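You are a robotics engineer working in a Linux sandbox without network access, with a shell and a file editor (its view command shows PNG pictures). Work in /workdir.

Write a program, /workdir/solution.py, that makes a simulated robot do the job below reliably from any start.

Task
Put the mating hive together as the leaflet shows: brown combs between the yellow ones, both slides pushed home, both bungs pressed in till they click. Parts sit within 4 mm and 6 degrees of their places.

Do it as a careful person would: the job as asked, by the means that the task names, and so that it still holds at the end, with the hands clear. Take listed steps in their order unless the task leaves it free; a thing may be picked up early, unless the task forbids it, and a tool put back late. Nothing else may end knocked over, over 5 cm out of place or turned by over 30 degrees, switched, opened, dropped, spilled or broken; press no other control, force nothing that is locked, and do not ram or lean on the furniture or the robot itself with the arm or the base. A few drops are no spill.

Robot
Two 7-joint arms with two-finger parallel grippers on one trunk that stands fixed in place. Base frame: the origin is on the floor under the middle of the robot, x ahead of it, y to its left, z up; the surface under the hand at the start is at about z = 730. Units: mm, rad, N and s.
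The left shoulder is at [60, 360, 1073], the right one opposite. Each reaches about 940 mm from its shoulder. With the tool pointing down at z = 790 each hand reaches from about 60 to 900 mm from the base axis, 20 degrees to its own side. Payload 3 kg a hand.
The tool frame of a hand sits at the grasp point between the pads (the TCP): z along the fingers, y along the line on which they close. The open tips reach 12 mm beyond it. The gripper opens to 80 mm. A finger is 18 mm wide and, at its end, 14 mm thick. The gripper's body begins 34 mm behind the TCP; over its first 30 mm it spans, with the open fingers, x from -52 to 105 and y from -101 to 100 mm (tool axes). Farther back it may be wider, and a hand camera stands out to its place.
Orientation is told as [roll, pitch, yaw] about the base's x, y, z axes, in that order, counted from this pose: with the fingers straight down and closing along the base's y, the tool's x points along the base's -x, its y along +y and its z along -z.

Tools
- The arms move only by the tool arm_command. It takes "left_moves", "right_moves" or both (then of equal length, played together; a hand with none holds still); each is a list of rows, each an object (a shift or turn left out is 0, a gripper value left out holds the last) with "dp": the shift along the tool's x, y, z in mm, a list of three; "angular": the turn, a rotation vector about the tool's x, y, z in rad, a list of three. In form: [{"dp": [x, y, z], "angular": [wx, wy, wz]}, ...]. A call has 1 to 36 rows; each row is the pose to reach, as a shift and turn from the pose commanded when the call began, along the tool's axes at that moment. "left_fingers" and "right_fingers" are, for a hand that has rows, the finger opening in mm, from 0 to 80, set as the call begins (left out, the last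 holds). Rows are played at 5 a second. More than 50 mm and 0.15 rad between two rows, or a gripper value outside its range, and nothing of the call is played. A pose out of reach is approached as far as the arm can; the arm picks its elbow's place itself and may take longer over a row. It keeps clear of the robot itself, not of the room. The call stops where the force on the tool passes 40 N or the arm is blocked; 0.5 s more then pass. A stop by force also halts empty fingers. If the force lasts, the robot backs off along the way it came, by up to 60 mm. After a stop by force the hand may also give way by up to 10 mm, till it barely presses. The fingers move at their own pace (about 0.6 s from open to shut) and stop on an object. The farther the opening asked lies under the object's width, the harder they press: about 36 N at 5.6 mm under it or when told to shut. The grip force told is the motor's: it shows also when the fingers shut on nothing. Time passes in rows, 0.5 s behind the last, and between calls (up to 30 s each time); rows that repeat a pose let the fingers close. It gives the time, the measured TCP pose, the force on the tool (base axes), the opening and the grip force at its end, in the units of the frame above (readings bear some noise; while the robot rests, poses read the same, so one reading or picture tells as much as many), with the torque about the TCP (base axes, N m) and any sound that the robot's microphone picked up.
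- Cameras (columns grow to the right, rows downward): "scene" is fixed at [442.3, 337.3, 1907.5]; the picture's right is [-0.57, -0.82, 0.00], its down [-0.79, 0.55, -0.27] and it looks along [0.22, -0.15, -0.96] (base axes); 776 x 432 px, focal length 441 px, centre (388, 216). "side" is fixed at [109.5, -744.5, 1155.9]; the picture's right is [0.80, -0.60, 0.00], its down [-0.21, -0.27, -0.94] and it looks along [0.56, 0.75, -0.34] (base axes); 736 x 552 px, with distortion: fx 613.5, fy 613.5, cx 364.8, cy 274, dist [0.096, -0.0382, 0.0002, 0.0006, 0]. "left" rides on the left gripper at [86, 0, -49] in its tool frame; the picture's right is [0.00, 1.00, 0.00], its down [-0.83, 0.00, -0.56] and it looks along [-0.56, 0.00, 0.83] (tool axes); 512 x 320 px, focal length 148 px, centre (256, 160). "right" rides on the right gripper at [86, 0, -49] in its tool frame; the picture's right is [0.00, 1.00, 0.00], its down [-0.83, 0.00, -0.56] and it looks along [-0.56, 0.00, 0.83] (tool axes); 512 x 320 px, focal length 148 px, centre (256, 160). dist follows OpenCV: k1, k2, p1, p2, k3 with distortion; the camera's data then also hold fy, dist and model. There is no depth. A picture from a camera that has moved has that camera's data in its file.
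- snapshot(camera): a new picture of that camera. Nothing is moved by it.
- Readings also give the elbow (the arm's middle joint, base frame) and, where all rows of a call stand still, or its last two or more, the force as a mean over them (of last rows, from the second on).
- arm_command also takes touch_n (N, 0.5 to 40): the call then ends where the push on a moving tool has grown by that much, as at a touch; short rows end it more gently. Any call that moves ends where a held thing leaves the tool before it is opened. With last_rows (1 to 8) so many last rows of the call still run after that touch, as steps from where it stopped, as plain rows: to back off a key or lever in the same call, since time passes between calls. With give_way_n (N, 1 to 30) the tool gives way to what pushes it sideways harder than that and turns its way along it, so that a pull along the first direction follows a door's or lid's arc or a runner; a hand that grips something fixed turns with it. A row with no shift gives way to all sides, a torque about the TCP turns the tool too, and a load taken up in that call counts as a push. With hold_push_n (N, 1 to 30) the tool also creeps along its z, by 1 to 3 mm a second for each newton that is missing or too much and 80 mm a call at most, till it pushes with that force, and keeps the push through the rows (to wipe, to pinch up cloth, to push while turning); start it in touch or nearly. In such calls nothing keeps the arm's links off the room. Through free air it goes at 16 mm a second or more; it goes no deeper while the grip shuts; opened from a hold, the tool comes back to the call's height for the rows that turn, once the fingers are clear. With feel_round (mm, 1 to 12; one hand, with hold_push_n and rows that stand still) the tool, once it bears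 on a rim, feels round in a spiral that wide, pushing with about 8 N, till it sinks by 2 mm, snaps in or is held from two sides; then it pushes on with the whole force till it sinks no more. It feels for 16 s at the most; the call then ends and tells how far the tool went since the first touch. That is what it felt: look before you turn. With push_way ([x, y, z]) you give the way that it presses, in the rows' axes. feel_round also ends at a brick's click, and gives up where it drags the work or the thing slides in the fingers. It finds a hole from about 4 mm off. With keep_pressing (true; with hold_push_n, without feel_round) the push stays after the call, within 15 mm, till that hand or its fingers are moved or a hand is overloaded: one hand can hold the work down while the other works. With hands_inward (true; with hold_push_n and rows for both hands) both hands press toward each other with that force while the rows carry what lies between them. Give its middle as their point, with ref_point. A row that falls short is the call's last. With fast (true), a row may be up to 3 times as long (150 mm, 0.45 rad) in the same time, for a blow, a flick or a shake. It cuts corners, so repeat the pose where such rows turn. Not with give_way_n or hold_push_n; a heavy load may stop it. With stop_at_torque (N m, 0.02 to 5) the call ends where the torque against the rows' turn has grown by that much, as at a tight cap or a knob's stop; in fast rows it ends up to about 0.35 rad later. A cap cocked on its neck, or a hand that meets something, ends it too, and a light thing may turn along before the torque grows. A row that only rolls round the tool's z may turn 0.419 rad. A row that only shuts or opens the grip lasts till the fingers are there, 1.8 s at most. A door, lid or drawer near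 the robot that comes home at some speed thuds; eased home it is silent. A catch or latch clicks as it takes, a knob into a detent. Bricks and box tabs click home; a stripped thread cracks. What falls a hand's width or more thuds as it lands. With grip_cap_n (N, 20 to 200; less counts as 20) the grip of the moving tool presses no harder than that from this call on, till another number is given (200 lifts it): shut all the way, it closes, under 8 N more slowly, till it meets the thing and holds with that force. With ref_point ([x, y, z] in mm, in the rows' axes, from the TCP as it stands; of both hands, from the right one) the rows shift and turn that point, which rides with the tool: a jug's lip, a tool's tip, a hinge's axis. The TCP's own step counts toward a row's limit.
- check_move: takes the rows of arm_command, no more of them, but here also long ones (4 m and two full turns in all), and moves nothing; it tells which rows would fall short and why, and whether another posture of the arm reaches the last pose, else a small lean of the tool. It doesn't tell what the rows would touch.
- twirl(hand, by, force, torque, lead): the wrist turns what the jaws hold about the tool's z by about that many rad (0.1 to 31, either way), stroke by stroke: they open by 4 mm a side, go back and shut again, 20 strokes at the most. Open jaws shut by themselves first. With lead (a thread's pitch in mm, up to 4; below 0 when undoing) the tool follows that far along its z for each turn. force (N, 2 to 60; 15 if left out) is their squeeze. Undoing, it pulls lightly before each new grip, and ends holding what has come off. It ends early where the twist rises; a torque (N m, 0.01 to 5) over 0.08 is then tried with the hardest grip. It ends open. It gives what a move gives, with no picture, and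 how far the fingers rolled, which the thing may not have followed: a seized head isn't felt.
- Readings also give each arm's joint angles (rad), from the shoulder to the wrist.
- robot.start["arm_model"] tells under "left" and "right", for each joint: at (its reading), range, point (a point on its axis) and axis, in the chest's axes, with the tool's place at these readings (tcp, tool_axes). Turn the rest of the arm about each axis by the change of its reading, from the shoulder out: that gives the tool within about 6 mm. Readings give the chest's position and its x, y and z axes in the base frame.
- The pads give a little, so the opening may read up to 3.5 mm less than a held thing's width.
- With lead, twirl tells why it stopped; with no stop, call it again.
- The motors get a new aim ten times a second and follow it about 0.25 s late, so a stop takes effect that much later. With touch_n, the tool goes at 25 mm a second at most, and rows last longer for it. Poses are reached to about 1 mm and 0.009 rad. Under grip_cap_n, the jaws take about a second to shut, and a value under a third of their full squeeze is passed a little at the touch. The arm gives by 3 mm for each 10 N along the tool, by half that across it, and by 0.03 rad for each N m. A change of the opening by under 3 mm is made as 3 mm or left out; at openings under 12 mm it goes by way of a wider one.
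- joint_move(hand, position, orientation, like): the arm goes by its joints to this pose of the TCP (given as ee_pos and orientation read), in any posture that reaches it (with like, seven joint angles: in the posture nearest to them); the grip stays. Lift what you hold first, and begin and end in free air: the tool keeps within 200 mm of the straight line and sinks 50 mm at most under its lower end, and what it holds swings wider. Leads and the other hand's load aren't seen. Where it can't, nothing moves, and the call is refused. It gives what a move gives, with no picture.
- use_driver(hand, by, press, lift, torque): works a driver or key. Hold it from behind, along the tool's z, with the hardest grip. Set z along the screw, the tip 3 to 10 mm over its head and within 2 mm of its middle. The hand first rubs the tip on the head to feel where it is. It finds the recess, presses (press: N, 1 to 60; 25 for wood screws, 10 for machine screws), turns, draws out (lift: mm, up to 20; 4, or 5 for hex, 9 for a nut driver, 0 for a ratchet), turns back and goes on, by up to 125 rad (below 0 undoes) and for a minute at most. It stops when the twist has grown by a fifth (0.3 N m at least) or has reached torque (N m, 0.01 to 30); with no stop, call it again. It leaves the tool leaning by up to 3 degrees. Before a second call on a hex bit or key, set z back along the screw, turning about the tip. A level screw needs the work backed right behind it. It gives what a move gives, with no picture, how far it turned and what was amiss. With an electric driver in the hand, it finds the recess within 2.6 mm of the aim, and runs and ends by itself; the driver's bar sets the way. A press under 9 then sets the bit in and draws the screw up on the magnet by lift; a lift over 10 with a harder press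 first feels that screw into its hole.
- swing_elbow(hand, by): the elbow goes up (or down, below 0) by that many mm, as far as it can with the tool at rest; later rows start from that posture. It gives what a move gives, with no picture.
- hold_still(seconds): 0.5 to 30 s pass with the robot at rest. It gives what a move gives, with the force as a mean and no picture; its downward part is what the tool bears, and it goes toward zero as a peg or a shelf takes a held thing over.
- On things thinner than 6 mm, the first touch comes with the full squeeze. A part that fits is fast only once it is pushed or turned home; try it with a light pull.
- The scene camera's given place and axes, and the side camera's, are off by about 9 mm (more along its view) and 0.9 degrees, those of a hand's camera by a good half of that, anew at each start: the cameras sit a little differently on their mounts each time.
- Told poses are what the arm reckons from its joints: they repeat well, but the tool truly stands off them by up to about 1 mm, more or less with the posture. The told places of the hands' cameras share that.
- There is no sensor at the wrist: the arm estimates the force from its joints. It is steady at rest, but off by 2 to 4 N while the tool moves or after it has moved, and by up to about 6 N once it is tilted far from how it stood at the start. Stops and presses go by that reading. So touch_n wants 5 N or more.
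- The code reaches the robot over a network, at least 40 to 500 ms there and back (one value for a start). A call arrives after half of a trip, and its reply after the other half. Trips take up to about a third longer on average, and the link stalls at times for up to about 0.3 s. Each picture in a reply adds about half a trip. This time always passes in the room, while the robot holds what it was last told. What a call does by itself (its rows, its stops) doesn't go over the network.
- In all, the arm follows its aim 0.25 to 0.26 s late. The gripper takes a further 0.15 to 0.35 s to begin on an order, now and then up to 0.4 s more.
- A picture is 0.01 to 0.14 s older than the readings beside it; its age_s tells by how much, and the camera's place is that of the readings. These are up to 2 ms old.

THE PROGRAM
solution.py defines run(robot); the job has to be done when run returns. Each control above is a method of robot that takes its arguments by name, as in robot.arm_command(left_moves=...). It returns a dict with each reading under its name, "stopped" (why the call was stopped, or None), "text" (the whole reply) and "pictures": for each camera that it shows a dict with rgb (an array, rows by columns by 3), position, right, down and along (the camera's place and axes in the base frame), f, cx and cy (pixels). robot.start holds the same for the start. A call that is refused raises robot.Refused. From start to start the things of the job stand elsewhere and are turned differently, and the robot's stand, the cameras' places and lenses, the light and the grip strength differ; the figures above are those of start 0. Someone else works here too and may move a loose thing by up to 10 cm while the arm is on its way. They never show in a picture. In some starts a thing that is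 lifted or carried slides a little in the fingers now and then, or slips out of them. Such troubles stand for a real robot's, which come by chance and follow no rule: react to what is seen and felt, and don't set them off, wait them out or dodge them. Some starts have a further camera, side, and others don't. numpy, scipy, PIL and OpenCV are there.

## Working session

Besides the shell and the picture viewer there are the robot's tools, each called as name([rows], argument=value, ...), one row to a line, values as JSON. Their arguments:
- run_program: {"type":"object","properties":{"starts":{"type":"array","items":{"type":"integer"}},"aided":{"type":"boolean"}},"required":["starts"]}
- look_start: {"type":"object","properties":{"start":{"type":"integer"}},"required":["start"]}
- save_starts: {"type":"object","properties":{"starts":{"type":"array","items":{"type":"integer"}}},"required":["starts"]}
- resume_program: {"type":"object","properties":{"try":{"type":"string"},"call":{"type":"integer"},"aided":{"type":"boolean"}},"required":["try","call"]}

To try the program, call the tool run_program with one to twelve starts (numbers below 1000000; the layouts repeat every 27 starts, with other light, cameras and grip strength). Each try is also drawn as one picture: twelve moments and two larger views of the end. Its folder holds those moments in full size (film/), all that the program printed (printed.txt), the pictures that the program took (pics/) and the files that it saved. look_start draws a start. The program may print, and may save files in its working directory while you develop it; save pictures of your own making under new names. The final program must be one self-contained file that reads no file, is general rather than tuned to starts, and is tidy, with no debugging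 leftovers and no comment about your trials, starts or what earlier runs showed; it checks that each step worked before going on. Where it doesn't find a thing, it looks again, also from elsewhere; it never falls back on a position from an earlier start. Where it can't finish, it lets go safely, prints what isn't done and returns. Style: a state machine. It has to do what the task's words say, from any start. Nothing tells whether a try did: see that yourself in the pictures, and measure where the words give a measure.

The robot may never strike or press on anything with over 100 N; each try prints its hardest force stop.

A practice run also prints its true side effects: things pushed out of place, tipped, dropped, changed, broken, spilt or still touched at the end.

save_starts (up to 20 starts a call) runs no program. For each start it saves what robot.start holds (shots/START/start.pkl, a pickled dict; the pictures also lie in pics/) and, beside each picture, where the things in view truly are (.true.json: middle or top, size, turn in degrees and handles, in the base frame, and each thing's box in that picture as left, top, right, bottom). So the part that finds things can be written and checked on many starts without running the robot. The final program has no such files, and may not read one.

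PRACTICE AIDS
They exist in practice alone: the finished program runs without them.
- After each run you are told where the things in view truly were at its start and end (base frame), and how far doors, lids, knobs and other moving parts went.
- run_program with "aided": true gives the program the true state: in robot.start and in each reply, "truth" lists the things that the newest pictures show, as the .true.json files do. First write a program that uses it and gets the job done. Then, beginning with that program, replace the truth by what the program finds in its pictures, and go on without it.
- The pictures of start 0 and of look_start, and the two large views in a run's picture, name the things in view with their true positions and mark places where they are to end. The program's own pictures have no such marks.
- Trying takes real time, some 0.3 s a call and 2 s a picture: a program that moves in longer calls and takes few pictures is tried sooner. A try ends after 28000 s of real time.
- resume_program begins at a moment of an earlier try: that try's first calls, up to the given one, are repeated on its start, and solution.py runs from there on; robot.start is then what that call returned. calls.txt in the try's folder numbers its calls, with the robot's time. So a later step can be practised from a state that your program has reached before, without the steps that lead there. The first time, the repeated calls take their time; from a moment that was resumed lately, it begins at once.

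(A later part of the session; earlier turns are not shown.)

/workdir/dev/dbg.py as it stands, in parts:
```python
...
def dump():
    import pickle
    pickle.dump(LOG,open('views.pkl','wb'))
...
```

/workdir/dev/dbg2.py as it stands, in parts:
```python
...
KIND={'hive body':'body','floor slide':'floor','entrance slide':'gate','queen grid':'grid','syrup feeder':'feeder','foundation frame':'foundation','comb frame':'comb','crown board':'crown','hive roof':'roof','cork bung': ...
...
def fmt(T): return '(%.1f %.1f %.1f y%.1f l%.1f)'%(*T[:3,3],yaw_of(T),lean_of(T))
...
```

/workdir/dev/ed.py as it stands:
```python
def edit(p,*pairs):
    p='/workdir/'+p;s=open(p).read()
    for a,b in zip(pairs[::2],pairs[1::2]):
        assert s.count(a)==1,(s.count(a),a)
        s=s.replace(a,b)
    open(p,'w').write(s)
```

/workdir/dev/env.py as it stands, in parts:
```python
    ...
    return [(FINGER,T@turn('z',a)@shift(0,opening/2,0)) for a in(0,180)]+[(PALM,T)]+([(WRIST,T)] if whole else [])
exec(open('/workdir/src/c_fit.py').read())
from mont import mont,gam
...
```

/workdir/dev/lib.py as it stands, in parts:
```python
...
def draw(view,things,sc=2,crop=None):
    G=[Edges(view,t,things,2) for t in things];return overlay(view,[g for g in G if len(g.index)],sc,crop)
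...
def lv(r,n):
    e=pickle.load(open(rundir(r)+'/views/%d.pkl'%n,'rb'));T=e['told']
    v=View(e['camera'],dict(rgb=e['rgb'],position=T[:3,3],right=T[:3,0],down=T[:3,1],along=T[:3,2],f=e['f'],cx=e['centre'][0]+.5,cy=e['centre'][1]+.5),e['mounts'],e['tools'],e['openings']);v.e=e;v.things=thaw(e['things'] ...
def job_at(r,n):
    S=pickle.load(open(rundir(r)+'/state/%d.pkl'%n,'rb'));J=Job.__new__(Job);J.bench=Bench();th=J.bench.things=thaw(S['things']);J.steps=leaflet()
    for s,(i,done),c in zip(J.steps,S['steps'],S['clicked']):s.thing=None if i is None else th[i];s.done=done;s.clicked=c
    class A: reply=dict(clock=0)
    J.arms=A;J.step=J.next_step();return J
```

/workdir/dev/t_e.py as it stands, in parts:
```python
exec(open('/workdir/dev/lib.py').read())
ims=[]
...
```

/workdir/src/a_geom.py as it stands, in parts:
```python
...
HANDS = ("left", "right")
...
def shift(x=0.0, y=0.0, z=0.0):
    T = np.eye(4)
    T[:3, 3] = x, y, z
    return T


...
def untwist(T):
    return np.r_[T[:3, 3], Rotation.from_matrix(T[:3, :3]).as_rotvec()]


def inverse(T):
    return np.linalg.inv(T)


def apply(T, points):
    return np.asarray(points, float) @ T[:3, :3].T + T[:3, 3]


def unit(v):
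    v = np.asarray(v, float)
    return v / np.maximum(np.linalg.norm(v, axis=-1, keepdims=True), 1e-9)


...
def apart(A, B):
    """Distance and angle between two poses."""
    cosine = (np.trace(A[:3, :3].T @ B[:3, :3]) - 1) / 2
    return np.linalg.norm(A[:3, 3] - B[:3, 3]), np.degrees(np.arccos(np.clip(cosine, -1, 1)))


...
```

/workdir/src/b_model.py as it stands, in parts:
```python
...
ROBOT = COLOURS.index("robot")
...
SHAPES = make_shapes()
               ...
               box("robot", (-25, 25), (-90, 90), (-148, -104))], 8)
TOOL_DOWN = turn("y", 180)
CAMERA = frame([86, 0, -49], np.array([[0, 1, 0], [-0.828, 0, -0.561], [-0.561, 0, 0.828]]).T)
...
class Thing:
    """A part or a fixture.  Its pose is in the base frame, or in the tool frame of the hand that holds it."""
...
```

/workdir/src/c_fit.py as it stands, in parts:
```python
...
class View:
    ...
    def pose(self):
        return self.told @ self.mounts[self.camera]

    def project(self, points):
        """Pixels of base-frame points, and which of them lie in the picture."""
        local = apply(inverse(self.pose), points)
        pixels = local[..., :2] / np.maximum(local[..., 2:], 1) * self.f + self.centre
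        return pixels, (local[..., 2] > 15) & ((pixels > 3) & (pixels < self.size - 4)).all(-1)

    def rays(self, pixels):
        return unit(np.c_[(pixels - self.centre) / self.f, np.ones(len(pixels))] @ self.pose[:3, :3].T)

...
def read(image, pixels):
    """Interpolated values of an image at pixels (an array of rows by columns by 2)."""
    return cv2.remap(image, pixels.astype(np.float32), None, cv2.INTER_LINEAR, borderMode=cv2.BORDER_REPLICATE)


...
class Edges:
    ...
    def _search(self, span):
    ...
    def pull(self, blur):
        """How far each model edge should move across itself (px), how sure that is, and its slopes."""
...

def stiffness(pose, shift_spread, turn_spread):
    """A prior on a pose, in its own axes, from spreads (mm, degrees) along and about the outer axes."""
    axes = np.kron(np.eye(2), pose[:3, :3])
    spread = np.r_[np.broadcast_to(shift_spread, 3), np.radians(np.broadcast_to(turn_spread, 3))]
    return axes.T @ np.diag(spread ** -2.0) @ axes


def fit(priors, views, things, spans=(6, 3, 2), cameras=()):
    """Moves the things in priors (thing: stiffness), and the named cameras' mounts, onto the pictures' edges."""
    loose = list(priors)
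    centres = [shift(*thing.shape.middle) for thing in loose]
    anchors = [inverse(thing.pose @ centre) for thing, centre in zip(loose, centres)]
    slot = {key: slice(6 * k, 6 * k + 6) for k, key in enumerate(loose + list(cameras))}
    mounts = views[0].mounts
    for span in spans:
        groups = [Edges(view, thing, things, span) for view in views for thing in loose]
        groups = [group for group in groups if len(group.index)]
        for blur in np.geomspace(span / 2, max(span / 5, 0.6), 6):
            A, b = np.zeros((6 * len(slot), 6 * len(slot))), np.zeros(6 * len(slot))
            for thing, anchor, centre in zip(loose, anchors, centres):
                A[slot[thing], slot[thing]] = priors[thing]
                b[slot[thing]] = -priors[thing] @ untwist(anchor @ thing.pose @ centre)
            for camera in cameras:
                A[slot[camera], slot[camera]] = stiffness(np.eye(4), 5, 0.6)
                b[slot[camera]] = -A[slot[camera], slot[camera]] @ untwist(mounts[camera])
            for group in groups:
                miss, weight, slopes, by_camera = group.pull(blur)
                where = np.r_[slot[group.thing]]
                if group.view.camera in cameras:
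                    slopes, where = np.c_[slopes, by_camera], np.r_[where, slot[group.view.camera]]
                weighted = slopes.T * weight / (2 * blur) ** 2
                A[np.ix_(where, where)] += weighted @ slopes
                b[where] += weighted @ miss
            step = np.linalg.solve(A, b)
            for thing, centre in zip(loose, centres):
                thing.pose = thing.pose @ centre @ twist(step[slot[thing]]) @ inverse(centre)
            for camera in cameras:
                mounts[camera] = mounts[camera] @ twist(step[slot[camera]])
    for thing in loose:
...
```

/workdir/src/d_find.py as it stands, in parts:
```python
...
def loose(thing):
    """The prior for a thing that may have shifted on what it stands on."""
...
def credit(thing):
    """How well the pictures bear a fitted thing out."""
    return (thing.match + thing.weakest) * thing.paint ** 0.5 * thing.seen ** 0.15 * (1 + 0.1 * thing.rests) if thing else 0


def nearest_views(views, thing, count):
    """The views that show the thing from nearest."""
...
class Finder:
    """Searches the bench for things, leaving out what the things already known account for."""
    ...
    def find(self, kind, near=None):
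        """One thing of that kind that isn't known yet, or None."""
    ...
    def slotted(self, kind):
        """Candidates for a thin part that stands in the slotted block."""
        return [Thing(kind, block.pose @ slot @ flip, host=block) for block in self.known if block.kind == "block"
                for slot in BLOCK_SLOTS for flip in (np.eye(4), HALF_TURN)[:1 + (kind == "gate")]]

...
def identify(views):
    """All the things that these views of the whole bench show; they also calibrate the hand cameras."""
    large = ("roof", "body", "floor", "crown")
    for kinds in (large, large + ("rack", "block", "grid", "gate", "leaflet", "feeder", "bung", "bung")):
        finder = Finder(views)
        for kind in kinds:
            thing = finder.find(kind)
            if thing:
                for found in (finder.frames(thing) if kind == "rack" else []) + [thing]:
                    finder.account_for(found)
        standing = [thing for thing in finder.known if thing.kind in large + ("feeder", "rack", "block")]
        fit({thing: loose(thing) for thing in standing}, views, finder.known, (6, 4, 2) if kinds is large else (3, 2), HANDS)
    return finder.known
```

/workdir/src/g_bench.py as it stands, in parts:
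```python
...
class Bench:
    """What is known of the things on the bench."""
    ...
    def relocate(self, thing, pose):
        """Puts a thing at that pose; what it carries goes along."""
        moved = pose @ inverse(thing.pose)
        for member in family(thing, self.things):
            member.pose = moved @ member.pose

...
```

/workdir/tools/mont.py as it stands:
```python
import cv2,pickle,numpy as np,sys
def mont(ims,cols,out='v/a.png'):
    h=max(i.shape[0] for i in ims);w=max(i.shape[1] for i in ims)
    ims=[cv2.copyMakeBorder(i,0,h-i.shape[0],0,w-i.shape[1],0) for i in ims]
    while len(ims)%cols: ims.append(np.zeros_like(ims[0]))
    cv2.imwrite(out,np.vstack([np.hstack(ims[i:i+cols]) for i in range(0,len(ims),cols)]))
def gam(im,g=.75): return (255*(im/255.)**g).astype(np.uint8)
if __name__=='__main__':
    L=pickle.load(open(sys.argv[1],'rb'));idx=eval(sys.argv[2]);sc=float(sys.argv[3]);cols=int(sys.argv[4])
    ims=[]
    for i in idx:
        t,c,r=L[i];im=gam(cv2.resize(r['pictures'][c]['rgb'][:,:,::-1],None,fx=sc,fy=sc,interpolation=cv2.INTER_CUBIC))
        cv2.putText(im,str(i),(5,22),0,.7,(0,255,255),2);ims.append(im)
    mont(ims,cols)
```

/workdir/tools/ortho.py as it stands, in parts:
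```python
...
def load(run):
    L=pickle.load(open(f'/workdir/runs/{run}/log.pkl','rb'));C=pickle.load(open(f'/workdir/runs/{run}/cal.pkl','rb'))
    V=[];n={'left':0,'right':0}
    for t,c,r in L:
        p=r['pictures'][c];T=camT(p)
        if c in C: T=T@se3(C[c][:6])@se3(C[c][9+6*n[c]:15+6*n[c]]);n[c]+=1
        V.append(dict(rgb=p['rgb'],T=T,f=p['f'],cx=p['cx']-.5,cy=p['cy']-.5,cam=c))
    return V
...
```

View /workdir/v/a.png

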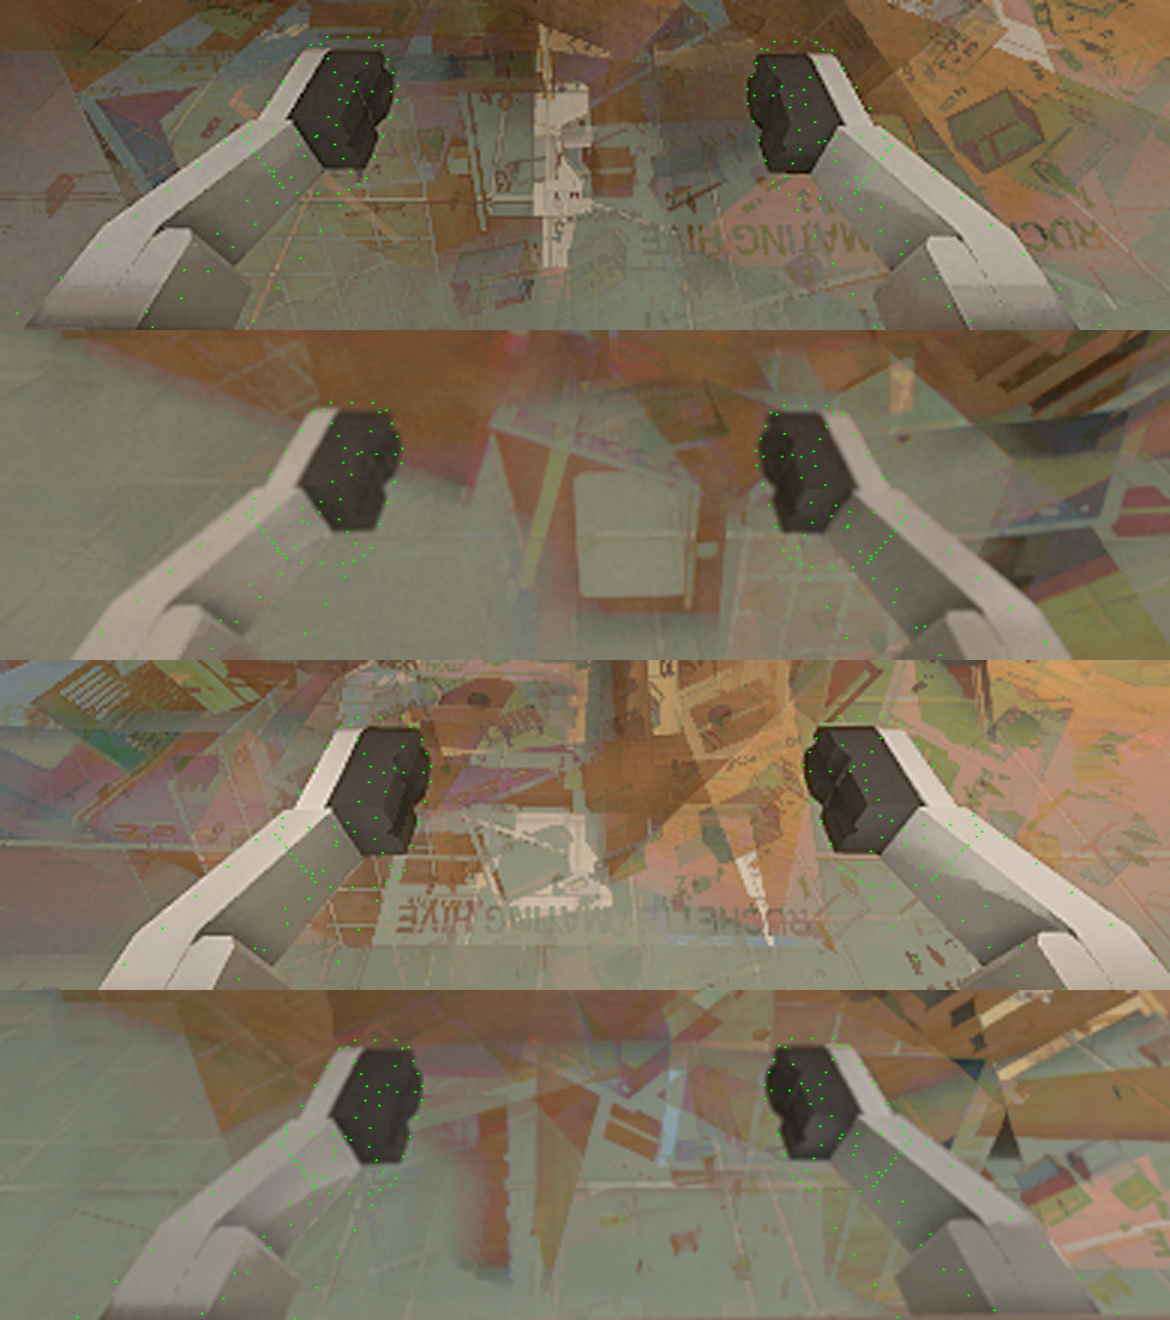

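```bash
cd /workdir && ls -d runs/*/views | wc -l; cat > /tmp/a.py <<'E'
exec(open('/workdir/dev/lib.py').read())
import re
np.set_printoptions(precision=2,suppress=True,linewidth=200)
out={};M=[]
for d in sorted(glob.glob('runs/03[0-9]*/views')):
    r=d.split('/')[1]
    if not os.path.exists(d+'/4.pkl') or not os.path.exists('runs/%s/state/24.pkl'%r): continue
    s=int(r.split('start')[1])
    if s in out: continue
    out[s]=r
    m=pickle.load(open('runs/%s/state/24.pkl'%r,'rb'))['mounts']
    for h in HANDS: M.append(untwist(m[h])*[1,1,1,57.3,57.3,57.3])
M=np.array(M);print(len(out),M.mean(0),M.std(0),M[::2].mean(0),M[1::2].mean(0))
pickle.dump(out,open('dev/calruns.pkl','wb'));print(out)
r='037_start120';V=[lv(r,n) for n in (4,6,8,10,12)]
med=np.exp(np.mean([np.log(v.e['rgb']+5.) for v in V],0)).astype('u1')
im=cv2.resize(med[200:260,145:215,::-1],None,fx=14,fy=14,interpolation=cv2.INTER_CUBIC);im=gam(im)
for k in range(0,70,10): cv2.putText(im,str(145+k),(k*14,12),0,.4,(0,255,255));cv2.line(im,(k*14+7,14),(k*14+7,840),(0,200,200),1)
for k in range(0,60,10): cv2.putText(im,str(200+k),(0,k*14+20),0,.4,(0,255,255));cv2.line(im,(0,k*14+7),(980,k*14+7),(0,200,200),1)
cv2.imwrite('v/a.png',im)
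E
python /tmp/a.py
```

```text
91
47 [-0.2  -0.38  1.86 -0.05 -0.02 -0.03] [3.   3.07 6.45 0.32 0.3  0.36] [-0.74 -0.95  3.44 -0.05  0.05 -0.03] [ 0.35  0.19  0.28 -0.06 -0.1  -0.04]
{16: '030_start16', 19: '030_start19', 4: '030_start4', 8: '030_start8', 20: '031_start20', 22: '031_start22', 24: '031_start24', 74: '032_start74', 76: '032_start76', 77: '032_start77', 78: '032_start78', 79: '032_start79', 80: '032_start80', 81: '032_start81', 83: '032_start83', 85: '032_start85', 87: '032_start87', 89: '032_start89', 91: '032_start91', 108: '033_start108', 109: '033_start109', 110: '033_start110', 111: '033_start111', 112: '033_start112', 113: '033_start113', 114: '033_start114', 115: '033_start115', 116: '033_start116', 117: '033_start117', 118: '033_start118', 119: '033_start119', 120: '037_start120', 121: '037_start121', 122: '037_start122', 123: '037_start123', 124: '037_start124', 125: '037_start125', 126: '037_start126', 127: '037_start127', 128: '037_start128', 129: '037_start129', 138: '037_start138', 144: '037_start144', 132: '039_start132', 133: '039_start133', 135: '039_start135', 142: '039_start142'}
```

View /workdir/v/a.png

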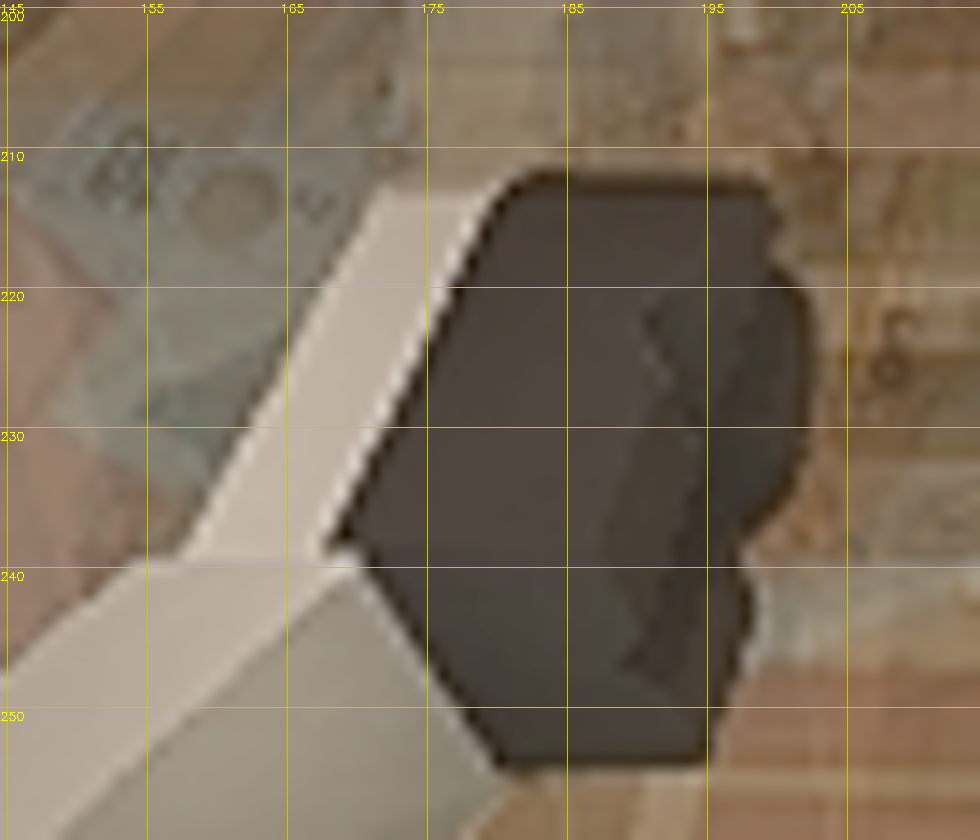

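```bash
cd /workdir && cp -r src src_bak_4 && python - <<'E'
exec(open('dev/ed.py').read())
edit('src/c_fit.py',
'''def stiffness(pose''','''class Pads(Edges):
    """The outlines of a hand's black pads in its own camera: they tell how that camera sits on its mount."""

    def __init__(self, view, span):
        self.view, self.thing = view, Thing("bung", view.tools[view.camera])
        outline = PAD_OUTLINE + [0, view.openings[view.camera] / 2, 0]
        ends = np.array([(a * flip, b * flip) for flip in ((1, 1, 1), (1, -1, 1)) for a, b in zip(outline, outline[1:])])
        self.points = np.vstack(np.linspace(ends[:, 0], ends[:, 1], 11)[2:-2])
        self.index, self.pixels = np.arange(len(self.points)), view.project(apply(self.thing.pose, self.points))[0]
        along = np.diff(view.project(apply(self.thing.pose, ends))[0], axis=1)[:, 0]
        self.across = np.tile(unit(along) @ np.array([[0, 1], [-1, 0]]), (7, 1))
        self.colours, self.trust = np.full((2, len(self.points)), ROBOT), 1.0
        self._search(span)


def stiffness(pose''',
'''def fit(priors, views, things, spans=(6, 3, 2), cameras=()):''','''def fit(priors, views, things, spans=(6, 3, 2), cameras=(), pads=False):''',
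'''        groups = [group for group in groups if len(group.index)]
''','''        groups = [group for group in groups if len(group.index)] + [Pads(view, span) for view in views if pads]
''',
'''                miss, weight, slopes, by_camera = group.pull(blur)
                where = np.r_[slot[group.thing]]
                if group.view.camera in cameras:
                    slopes, where = np.c_[slopes, by_camera], np.r_[where, slot[group.view.camera]]
''','''                miss, weight, *slopes = group.pull(blur)
                free = {key: part for key, part in zip((group.thing, group.view.camera), slopes) if key in slot}
                slopes, where = np.hstack(list(free.values())), np.r_[tuple(slot[key] for key in free)]
''')
edit('src/b_model.py','''TOOL_DOWN =''','''PAD_OUTLINE = np.array([(8.75, 0, 9.25), (8.75, 9, 9.25), (8.75, 9, -9.25), (-8.75, 9, -9.25), (-8.75, 0, -9.25)])
TOOL_DOWN =''')
E
cat > dev/cal.py <<'E'
exec(open('/workdir/dev/lib.py').read())
np.set_printoptions(precision=2,suppress=True,linewidth=200)
R=pickle.load(open('dev/calruns.pkl','rb'))
def survey(r):
    m=pickle.load(open('runs/%s/state/24.pkl'%r,'rb'))['mounts'];V=[lv(r,n) for n in (4,6,8,10,12,15,17,19,21,23)]
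    for v in V:v.mounts=m
    return V
if __name__=='__main__':
  for it in range(2):
    rows=[]
    for s,r in R.items():
        V=survey(r)
        for h in (V[:5],V[5:]):
            acc=[]
            for v in h:
                g=Pads(v,6);k=g.merits.argmax(1);o=g.offsets[np.arange(len(k)),k];acc.append(o.reshape(7,8))
            rows.append(np.median(np.vstack(acc),0))
    rows=np.array(rows);print(np.median(rows,0),rows.std(0));print(g.across[:8])
    break
  print(rows[:12])
E
OMP_NUM_THREADS=1 python dev/cal.py
```

```text
[-1.45 -0.87  0.62 -0.23  1.5   0.34 -5.75 -2.59] [0.72 0.85 3.46 2.24 0.68 0.72 1.14 2.42]
[[-0.01  1.  ]
 [-0.9   0.44]
 [-0.85 -0.53]
 [ 0.01 -1.  ]
 [ 0.01 -1.  ]
 [-0.89 -0.46]
 [-0.86  0.52]
 [-0.01  1.  ]]
[[-1.42 -0.27  1.07 -0.38  1.96  0.7  -3.45 -1.17]
 [-2.92 -0.89  2.26  1.91  2.36  1.26 -6.01 -3.92]
 [-2.49 -0.24 -0.55  0.28  2.5  -0.15 -6.14  0.24]
 [-1.53 -1.16  1.25 -0.03  1.64  0.19 -6.09  2.39]
 [-1.54 -0.09 -1.23 -0.83  2.02  1.57 -5.75  1.59]
 [-0.75 -1.4   4.56  0.27  0.71  0.03 -6.25 -5.77]
 [-1.41 -1.75 -0.17 -1.21  1.89  0.42 -4.28  1.4 ]
 [-1.32 -2.82  5.   -2.46  0.95 -0.11 -4.74 -3.98]
 [-0.62 -0.07  1.98  0.6   1.46  0.09 -3.82  1.95]
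 [-0.38 -0.8   3.14  5.81  0.44  1.07 -5.56 -5.83]
 [-0.65 -1.22  4.97  5.58  0.91  0.5  -5.39 -5.2 ]
 [-0.14 -1.68  4.73  5.49  0.13  0.52 -5.85 -5.29]]
```

```bash
cd /workdir && cat > /tmp/a.py <<'E'
exec(open('/workdir/dev/cal.py').read().split('if __name__')[0])
v=survey('037_start120')[0];T=inverse(v.tools['left']);o=apply(T,v.pose[:3,3])
for p,x in (((199,212.2),8.75),((180.8,212.2),8.75),((168.2,238.5),8.75),((180.3,254.3),-8.75),((194.5,254.3),-8.75)):
    w=v.rays(np.array([p]))[0]@T[:3,:3].T;print(o+w*(x-o[0])/w[0])
print(v.openings,v.project(apply(v.tools['left'],(PAD_OUTLINE+[0,40,0])*[1,-1,1]))[0])
E
python /tmp/a.py
```

```text
[  8.75 -38.71  10.12]
[  8.75 -49.14  10.16]
[  8.75 -49.15  -4.79]
[ -8.75 -48.41  -4.55]
[ -8.75 -40.47  -4.58]
{'left': 80.0, 'right': 80.0} [[196.24 213.52]
 [180.38 213.58]
 [163.9  248.17]
 [175.52 263.98]
 [192.44 263.92]]
```

```bash
cd /workdir && sed -i 's/^PAD_OUTLINE = .*/PAD_OUTLINE = np.array([(8.75, 0, 10), (8.75, 9.2, 10), (8.75, 9.2, -5), (-8.75, 9.2, -5), (-8.75, 0, -5)])/' src/b_model.py && OMP_NUM_THREADS=1 python dev/cal.py
```

```text
[-0.42 -0.54  0.63  0.16  0.44  0.11 -1.28 -0.03] [0.69 0.83 1.11 0.79 0.65 0.71 0.92 0.83]
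[[-0.01  1.  ]
 [-0.9   0.44]
 [-0.87 -0.5 ]
 [ 0.01 -1.  ]
 [ 0.01 -1.  ]
 [-0.89 -0.46]
 [-0.88  0.48]
 [-0.01  1.  ]]
[[-0.48 -0.01  2.3   1.01  1.06  0.41 -1.79 -0.84]
 [-1.65 -0.59  1.72  1.2   1.38  1.02 -1.49 -1.44]
 [-1.43  0.02  2.73  1.65  1.51 -0.46 -3.1  -1.92]
 [-0.58 -1.06  0.74  0.56  0.71 -0.08 -2.14 -0.51]
 [-0.46  0.21  1.92  0.44  0.85  1.36 -0.68 -0.5 ]
 [ 0.03 -1.16 -0.14 -0.01 -0.16 -0.19 -1.18  0.18]
 [-0.29 -1.41 -0.36 -0.07  0.76  0.21 -1.44 -0.19]
 [-0.42 -2.49 -1.11  0.04  0.02 -0.4  -1.67  0.03]
 [ 0.35  0.29  0.98 -0.36  0.56 -0.08 -1.4  -0.07]
 [ 0.55 -0.47 -0.06 -1.22 -0.51  0.63  0.34  1.27]
 [ 0.24 -0.8  -0.53 -0.41  0.02  0.3  -0.58  0.9 ]
 [ 0.74 -1.39 -0.78 -0.93 -0.79  0.24 -0.41  1.03]]
```

```bash
cd /workdir && sed -i 's/^PAD_OUTLINE = .*/PAD_OUTLINE = np.array([(8.75, 0, 10.3), (8.75, 9.3, 10.3), (8.75, 9.7, -5.1), (-8.75, 9.7, -5.1), (-8.75, 0, -5.1)])/' src/b_model.py && cat > dev/cal2.py <<'E'
exec(open('/workdir/dev/cal.py').read().split('if __name__')[0])
from multiprocessing import Pool
def one(r):
    V=survey(r);old=dict(V[0].mounts);th=job_at(r,24).bench.things
    st=[t for t in th if t.kind in ("roof", "body", "floor", "crown","feeder", "rack", "block")]
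    e0=[t.pose for t in st]
    fit({t:loose(t) for t in st},V,th,(5,3,2),HANDS,True);new=dict(V[0].mounts)
    res=[]
    ns=sorted(int(f.split('/')[-1][:-4]) for f in glob.glob('runs/%s/views/*.pkl'%r))
    for n in [n for n in ns if n>60][::2]:
        v=lv(r,n)
        if v.camera=='scene':continue
        b=[t for t in v.things if t.kind=='body'][0];tr=[u for u in v.e['truth'] if u['name']=='hive body']
        if not tr or np.linalg.norm(v.pose[:3,3]-b.middle)>260 or np.linalg.norm(b.middle-tr[0]['centre'])>6: continue
        p0=shift(*(tr[0]['centre']-b.middle)*[1,1,0])@b.pose;row=[]
        for m in (old,new):
            v.mounts=m;b.pose=p0;fit({b:loose(b)},[v],v.things,(4,3,2));row+=[b.match,b.weakest,*(b.middle-tr[0]['centre'])[:2],b.seen]
        if row[4]>150:res.append(row)
    res=np.array(res).reshape(-1,10)
    return r,res,[untwist(inverse(old[h])@new[h])*[1,1,1,57.3,57.3,57.3] for h in HANDS]
if __name__=='__main__':
    A=[]
    with Pool(2) as p:
        for r,res,d in p.imap(one,[r for r in R.values() if r[:3] in ('037','039','033')]):
            if len(res):print(r,len(res),res[:,[0,1,5,6]].mean(0),'rms',np.sqrt((res[:,[2,3,7,8]]**2).mean(0)),d[0],d[1],flush=True);A.append(res)
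    A=np.vstack(A);print(A.mean(0),np.sqrt((A**2).mean(0)))
E
time OMP_NUM_THREADS=1 python dev/cal2.py
```

```text
033_start108 17 [0.68 0.51 0.73 0.63] rms [0.75 0.96 0.66 0.67] [-0.42 -0.13 -0.66 -0.04  0.06  0.02] [-0.1  -0.   -0.21  0.   -0.    0.  ]
033_start109 21 [0.74 0.54 0.74 0.54] rms [1.65 8.86 1.76 8.1 ] [-0.4   0.03 -0.33  0.    0.03  0.03] [-0.25 -0.91  0.02 -0.08  0.03  0.03]
033_start110 16 [0.74 0.64 0.74 0.65] rms [0.7  0.78 0.62 0.72] [-0.47  0.04 -0.38 -0.01  0.05  0.02] [ 0.27  0.48 -0.31  0.05 -0.03 -0.02]
033_start112 44 [0.77 0.71 0.77 0.71] rms [1.17 0.8  1.06 0.47] [-0.54 -0.3  -0.29 -0.06  0.06  0.  ] [-0.83  0.59 -0.05  0.06  0.06  0.01]
033_start113 20 [0.76 0.64 0.76 0.64] rms [0.9  0.79 1.25 0.87] [-0.21 -0.25 -0.84 -0.03  0.06  0.02] [ 0.13 -0.97 -0.28 -0.12 -0.01 -0.01]
033_start114 25 [0.73 0.61 0.74 0.61] rms [0.8  1.82 0.67 1.49] [-0.53 -0.5  -0.55 -0.07  0.06  0.02] [ 0.1  -0.01 -0.19 -0.   -0.02 -0.02]
033_start115 22 [0.74 0.6  0.74 0.62] rms [0.77 0.61 0.76 0.57] [-0.44 -0.13 -0.51 -0.03  0.05  0.01] [ 0.01  0.18 -0.29  0.01 -0.02 -0.01]
033_start116 15 [0.71 0.62 0.72 0.63] rms [1.41 0.93 1.23 0.89] [ 0.33  0.47 -0.22  0.04 -0.01 -0.01] [-0.46  0.12 -0.2  -0.01  0.03  0.02]
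033_start117 24 [0.74 0.64 0.74 0.63] rms [0.62 1.1  0.72 0.98] [-0.05 -0.23 -0.34 -0.03  0.02  0.01] [-0.1  -0.57 -0.08 -0.06  0.01  0.  ]
033_start118 8 [0.75 0.68 0.75 0.68] rms [0.33 1.51 0.4  1.58] [ 0.13  0.4  -0.32  0.03  0.01  0.  ] [-0.13  0.19 -0.24  0.01 -0.01  0.01]
033_start119 25 [0.71 0.61 0.71 0.62] rms [0.49 3.08 0.61 3.11] [-0.28 -0.22 -0.35 -0.03  0.04  0.01] [-0.11  0.03 -0.23  0.01  0.    0.  ]
037_start120 32 [0.71 0.58 0.73 0.63] rms [0.95 1.61 0.86 1.47] [ 0.05  0.01 -0.46 -0.01  0.02 -0.  ] [-0.19  0.08 -0.4  -0.01  0.01 -0.  ]
037_start121 22 [0.71 0.6  0.71 0.61] rms [0.54 2.73 0.33 2.89] [ 0.06  0.3  -0.36  0.03 -0.    0.02] [-0.18 -0.69  0.16 -0.06  0.01  0.02]
037_start122 14 [0.74 0.64 0.74 0.63] rms [0.31 0.98 0.36 0.84] [-0.37  0.12 -0.34  0.01  0.05  0.02] [ 0.74 -0.12 -0.26 -0.02 -0.07 -0.02]
037_start123 21 [0.74 0.64 0.75 0.64] rms [0.9  0.5  0.74 0.73] [-0.16  0.44 -0.08  0.04  0.02  0.  ] [-0.49  0.34  0.07  0.03  0.04  0.02]
037_start124 25 [0.74 0.63 0.75 0.64] rms [0.37 0.57 0.32 0.49] [-0.5   0.03 -0.31 -0.01  0.05  0.02] [-0.59  0.16 -0.    0.02  0.04  0.01]
037_start125 20 [0.74 0.62 0.72 0.62] rms [0.43 1.18 0.6  1.41] [ 0.13  0.79 -0.59  0.07  0.02  0.03] [ 0.59 -0.18 -0.18 -0.03 -0.06 -0.01]
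037_start126 22 [0.72 0.64 0.72 0.64] rms [0.73 0.82 0.72 0.57] [-0.45  0.02 -0.35 -0.01  0.06  0.01] [ 0.16  0.7  -0.51  0.06 -0.04 -0.02]
037_start127 18 [0.74 0.66 0.74 0.67] rms [0.75 2.38 0.76 2.24] [-0.04  0.23 -0.41  0.01  0.03  0.01] [ 0.   -0.04 -0.2  -0.01 -0.01  0.01]
037_start128 17 [0.77 0.62 0.77 0.62] rms [0.63 1.45 0.58 1.03] [-0.35 -0.33 -0.41 -0.04  0.04  0.02] [ 0.11 -0.52 -0.25 -0.06 -0.01 -0.  ]
037_start129 23 [0.76 0.62 0.76 0.62] rms [0.32 0.68 0.43 0.76] [-0.78 -0.33 -0.26 -0.03  0.07  0.02] [-0.2  -0.19 -0.11 -0.01  0.01 -0.  ]
037_start138 13 [0.74 0.65 0.75 0.66] rms [1.09 0.5  0.93 0.51] [-0.14  0.67 -0.2   0.06  0.02  0.02] [-0.26 -0.17 -0.02 -0.02  0.01  0.02]
037_start144 18 [0.71 0.62 0.72 0.64] rms [0.3  1.12 0.46 0.82] [ 0.04 -0.43 -0.56 -0.06  0.02  0.  ] [ 0.16 -0.58 -0.31 -0.08 -0.02 -0.01]
039_start133 15 [0.63 0.49 0.66 0.56] rms [0.6  1.06 0.57 0.73] [-0.39 -0.14 -0.67 -0.05  0.06  0.01] [-0.35  0.39 -0.26  0.04  0.02  0.01]
039_start135 17 [0.72 0.58 0.73 0.6 ] rms [0.76 1.33 0.73 1.34] [ 0.02 -0.77 -0.14 -0.09  0.01 -0.03] [-0.17  0.64 -0.47  0.06  0.   -0.02]
039_start142 31 [0.73 0.59 0.73 0.59] rms [1.21 3.65 1.29 4.23] [-0.11  0.32 -0.52  0.02  0.03  0.02] [-0.04  0.02 -0.14 -0.   -0.01  0.  ]
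[  0.73   0.62   0.04  -0.39 465.73   0.74   0.63   0.03  -0.3  466.48] [  0.73   0.63   0.85   2.37 492.19   0.74   0.64   0.85   2.28 493.65]
real	1m33.071s
user	2m53.599s
sys	0m1.738s
```

```bash
cd /workdir && python - <<'E'
exec(open('dev/ed.py').read())
edit('src/d_find.py','''        fit({thing: loose(thing) for thing in standing}, views, finder.known, (6, 4, 2) if kinds is large else (3, 2), HANDS)
''','''        spans = (6, 4, 2) if kinds is large else (5, 3, 2)
        fit({thing: loose(thing) for thing in standing}, views, finder.known, spans, HANDS, pads=kinds is not large)
''')
E
cat > /tmp/a.py <<'E'
exec(open('/workdir/dev/cal.py').read().split('if __name__')[0])
r='039_start135'
V=survey(r);old=dict(V[0].mounts);th=job_at(r,24).bench.things
st=[t for t in th if t.kind in ("roof", "body", "floor", "crown","feeder", "rack", "block")]
fit({t:loose(t) for t in st},V,th,(5,3,2),HANDS,True);new=dict(V[0].mounts)
ims=[]
for m in (old,new):
  vs=[lv(r,231),lv(r,232)];things=vs[1].things
  for v in vs:v.mounts=m
  b=[t for t in things if t.kind=='body'][0];p0=b.pose;tr=[u for u in vs[1].e['truth'] if u['name']=='hive body'][0]['centre']
  B=Bench();B.things=things
  for dy in (-6,-4,-2,0,2,4,6):
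    B.relocate(b,p0@shift(dy,0,0));fit({b:loose(b)},vs,things,(5,3,2));p=b.pose;b.pose=p0@shift(dy,0,0);B.relocate(b,p);print(dy,'%.2f %.2f'%(b.match,b.weakest),b.middle-tr)
  B.relocate(b,p0@shift(2,0,0));fit({b:loose(b)},vs,things,(5,3,2))
  ims.append(draw(vs[1],[b],2))
cv2.imwrite('v/a.png',ims[1])
E
python /tmp/a.py
```

```text
-6 0.62 0.44 [-1.71  3.57  0.38]
-4 0.62 0.43 [-1.7   3.55  0.38]
-2 0.62 0.42 [-1.69  3.52  0.38]
0 0.62 0.43 [-1.68  3.55  0.38]
2 0.61 0.42 [-1.69  3.54  0.38]
4 0.61 0.42 [-1.71  3.58  0.38]
6 0.55 0.49 [ 0.19 -5.81  0.34]
-6 0.68 0.54 [-0.19  0.89  0.31]
-4 0.68 0.55 [-0.15  0.88  0.31]
-2 0.69 0.55 [-0.13  0.88  0.3 ]
0 0.68 0.53 [-0.12  0.89  0.3 ]
2 0.68 0.57 [-0.14  0.98  0.31]
4 0.68 0.56 [-0.17  1.07  0.32]
6 0.67 0.54 [-0.18  1.1   0.32]
```

View /workdir/v/a.png

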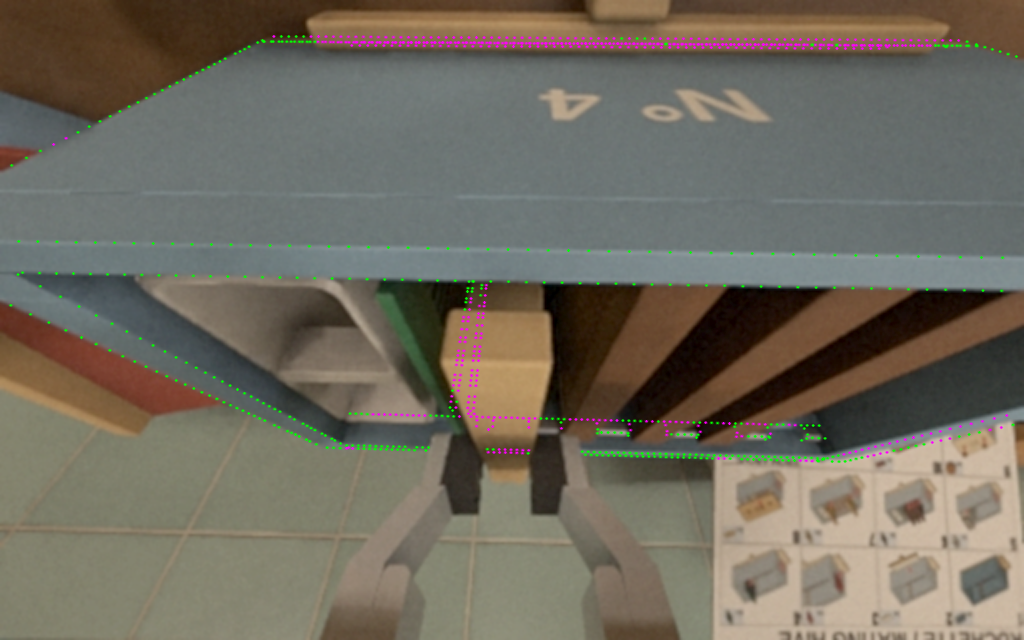

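```bash
cd /workdir && cat > /tmp/a.py <<'E'
exec(open('/workdir/dev/cal.py').read().split('if __name__')[0])
r='039_start132'
V=survey(r);th=job_at(r,24).bench.things
known=[t for t in th if t.kind not in('gate','leaflet','feeder','bung')]
_b=Finder.best
def best(s,c,spans=(6,3)):
    r=_b(s,c,spans)
    for t in sorted(c,key=credit)[::-1][:6]+c[-4:]:print(t.kind,fmt(t.pose),'m%.2f w%.2f p%.2f n%d c%.2f'%(t.match,t.weakest,t.paint,t.seen,credit(t)),bool(t.host))
    return r
Finder.best=best
Finder(V,known).find('gate')
g=[t for t in th if t.kind=='gate'][0];blk=[t for t in th if t.kind=='block'][0]
f=Finder(V,known);c=f.slotted('gate');f.best(c,(5,3,2));t=max(c,key=credit)
cv2.imwrite('v/a.png',np.hstack([cv2.resize(draw(v,[t],5,25),(400,400)) for v in nearest_views(V,t,3)]))
E
python /tmp/a.py; cat dev/t_all.py | head -40
```

```text
gate (983.8 283.2 732.0 y-15.3 l90.0) m0.55 w0.44 p0.74 n217 c2.10 False
gate (994.1 353.1 732.0 y-13.6 l90.0) m0.55 w0.44 p0.74 n216 c2.09 False
gate (674.7 -216.8 736.5 y-73.4 l2.1) m0.77 w0.66 p0.43 n182 c2.05 True
gate (995.0 352.8 732.0 y-28.8 l90.0) m0.54 w0.44 p0.72 n211 c2.03 False
gate (980.6 281.2 732.0 y-41.7 l90.0) m0.54 w0.42 p0.73 n221 c2.02 False
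gate (993.4 351.1 731.9 y60.5 l69.0) m0.50 w0.40 p0.75 n193 c1.89 False
gate (687.8 -264.1 736.2 y106.5 l0.2) m0.39 w0.38 p0.05 n88 c0.33 True
gate (690.3 -263.6 736.4 y-73.6 l0.3) m0.30 w0.28 p0.06 n69 c0.28 True
gate (674.1 -217.1 735.2 y107.0 l0.4) m0.62 w0.54 p0.25 n177 c1.26 True
gate (674.7 -216.8 736.5 y-73.4 l2.1) m0.77 w0.66 p0.43 n182 c2.05 True
gate (674.7 -216.8 736.5 y-73.4 l2.1) m0.77 w0.66 p0.43 n182 c2.05 True
gate (674.1 -217.1 735.2 y107.0 l0.4) m0.62 w0.54 p0.25 n177 c1.26 True
gate (687.8 -264.1 736.2 y106.5 l0.2) m0.39 w0.38 p0.05 n88 c0.33 True
gate (690.3 -263.6 736.4 y-73.6 l0.3) m0.30 w0.28 p0.06 n69 c0.28 True
gate (687.8 -264.1 736.2 y106.5 l0.2) m0.39 w0.38 p0.05 n88 c0.33 True
gate (690.3 -263.6 736.4 y-73.6 l0.3) m0.30 w0.28 p0.06 n69 c0.28 True
gate (674.1 -217.1 735.2 y107.0 l0.4) m0.62 w0.54 p0.25 n177 c1.26 True
gate (674.7 -216.8 736.5 y-73.4 l2.1) m0.77 w0.66 p0.43 n182 c2.05 True
exec(open('/workdir/dev/t_bung.py').read())
kinds=sys.argv[2].split(',') if len(sys.argv)>2 else PARTS
A=all_drops();E=cases(kinds)+[dict(e,known=lv(e['run'],e['views'][0]).things) for e in A if e['true']['centre'][2]<700 and e['kind'] in kinds]
for n,e in enumerate(E):
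    if n%2!=int(sys.argv[1]):continue
    V=[lv(e['run'],k) for k in e['views']][-4:];H=Hunt(e['kind'],V,e['known']);c=np.array(e['true']['centre']);likely=likely_for(e)
    if e['kind'] in FRAMES:
        rack=next(t for t in e['known'] if t.kind=='rack');likely+=[rack.pose@s for s in RACK_SLOTS if all(np.linalg.norm((rack.pose@s-t.pose)[:3,3])>10 for t in e['known'] if t.kind in FRAMES)][:2]
    t=H.find(e['was'],200,likely);ok=np.linalg.norm(t.middle-c)<6 and abs(lean_of(t.pose)-e['true']['tilt'])<8
    print(e['kind'][:5].ljust(5),e['name'].ljust(10),'OK ' if ok else 'BAD','m%.2f w%.2f p%.2f n%d'%(t.match,t.weakest,t.paint,t.seen),t.middle-c,'%d/%d'%(lean_of(t.pose),e['true']['tilt']),flush=True)
```

```bash
cd /workdir && python - <<'E'
exec(open('dev/ed.py').read())
edit('src/d_find.py','''("rack", "block", "grid", "gate", "leaflet", "feeder", "bung", "bung")''','''("rack", "block", "leaflet", "grid", "gate", "feeder", "bung", "bung")''',
'''    return (thing.match + thing.weakest) * thing.paint ** 0.5 * thing.seen ** 0.15 * (1 + 0.1 * thing.rests) if thing else 0''',
'''    return (thing.match + thing.weakest) * thing.paint ** 0.3 * thing.seen ** 0.12 * (1 + 0.08 * thing.rests) if thing else 0''')
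E
cat > dev/t_sv.py <<'E'
# survey regression over saved runs: python dev/t_sv.py [prefix...]
exec(open('/workdir/dev/cal.py').read().split('if __name__')[0])
from multiprocessing import Pool
def one(r):
    V=[lv(r,n) for n in (4,6,8,10,12,15,17,19,21,23)];m={c:np.eye(4) for c in HANDS+('scene',)}
    for v in V:v.mounts=m
    T={(u['name'],tuple(u['centre'])):u for v in V for u in v.e['truth']}
    T=[u for u in T.values() if u['name'] in KIND] or None
    th=identify(V);old=job_at(r,24).bench.things;bad=[];sc=[]
    for t in th:
        o=min((o for o in old if o.kind==t.kind),key=lambda o:np.linalg.norm(o.middle-t.middle),default=None)
        d=np.linalg.norm(o.middle-t.middle) if o else 999;a=apart(o.pose,t.pose)[1] if o else 0
        if d>(8 if t.kind=='leaflet' else 3) or (t.kind in('gate','body','floor') and a>8):bad.append((t.kind,int(d),int(a),fmt(t.pose),'m%.2f w%.2f p%.2f'%(t.match,t.weakest,t.paint)))
        sc.append((t.kind,t.match,t.weakest,t.paint))
    return r,len(th),bad,sc
if __name__=='__main__':
    runs=sorted({d.split('/')[1] for p in sys.argv[1:] for d in glob.glob('runs/%s*/state/24.pkl'%p)}) if sys.argv[1:] else list(R.values());S=[]
    with Pool(2) as p:
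        for r,n,bad,sc in p.imap(one,runs):
            S+=sc
            if n!=17 or bad:print(r,n,bad,flush=True)
    for k in SHAPES:
        a=np.array([s[1:] for s in S if s[0]==k]);print(k,np.sort(a[:,0]+a[:,1])[:6],np.sort(a[:,2])[:3])
E
time OMP_NUM_THREADS=1 timeout 570 python dev/t_sv.py
```

```text
033_start111 17 [('gate', 21, 179, '(625.7 -174.9 730.9 y82.7 l43.9)', 'm0.64 w0.58 p0.88')]
033_start117 17 [('leaflet', 160, 89, '(959.6 133.7 729.0 y-78.5 l0.0)', 'm0.67 w0.52 p0.78')]
037_start138 17 [('gate', 21, 179, '(625.7 -173.8 730.6 y80.5 l43.1)', 'm0.62 w0.57 p0.88')]
real	9m30.019s
user	0m0.653s
sys	0m0.080s
```

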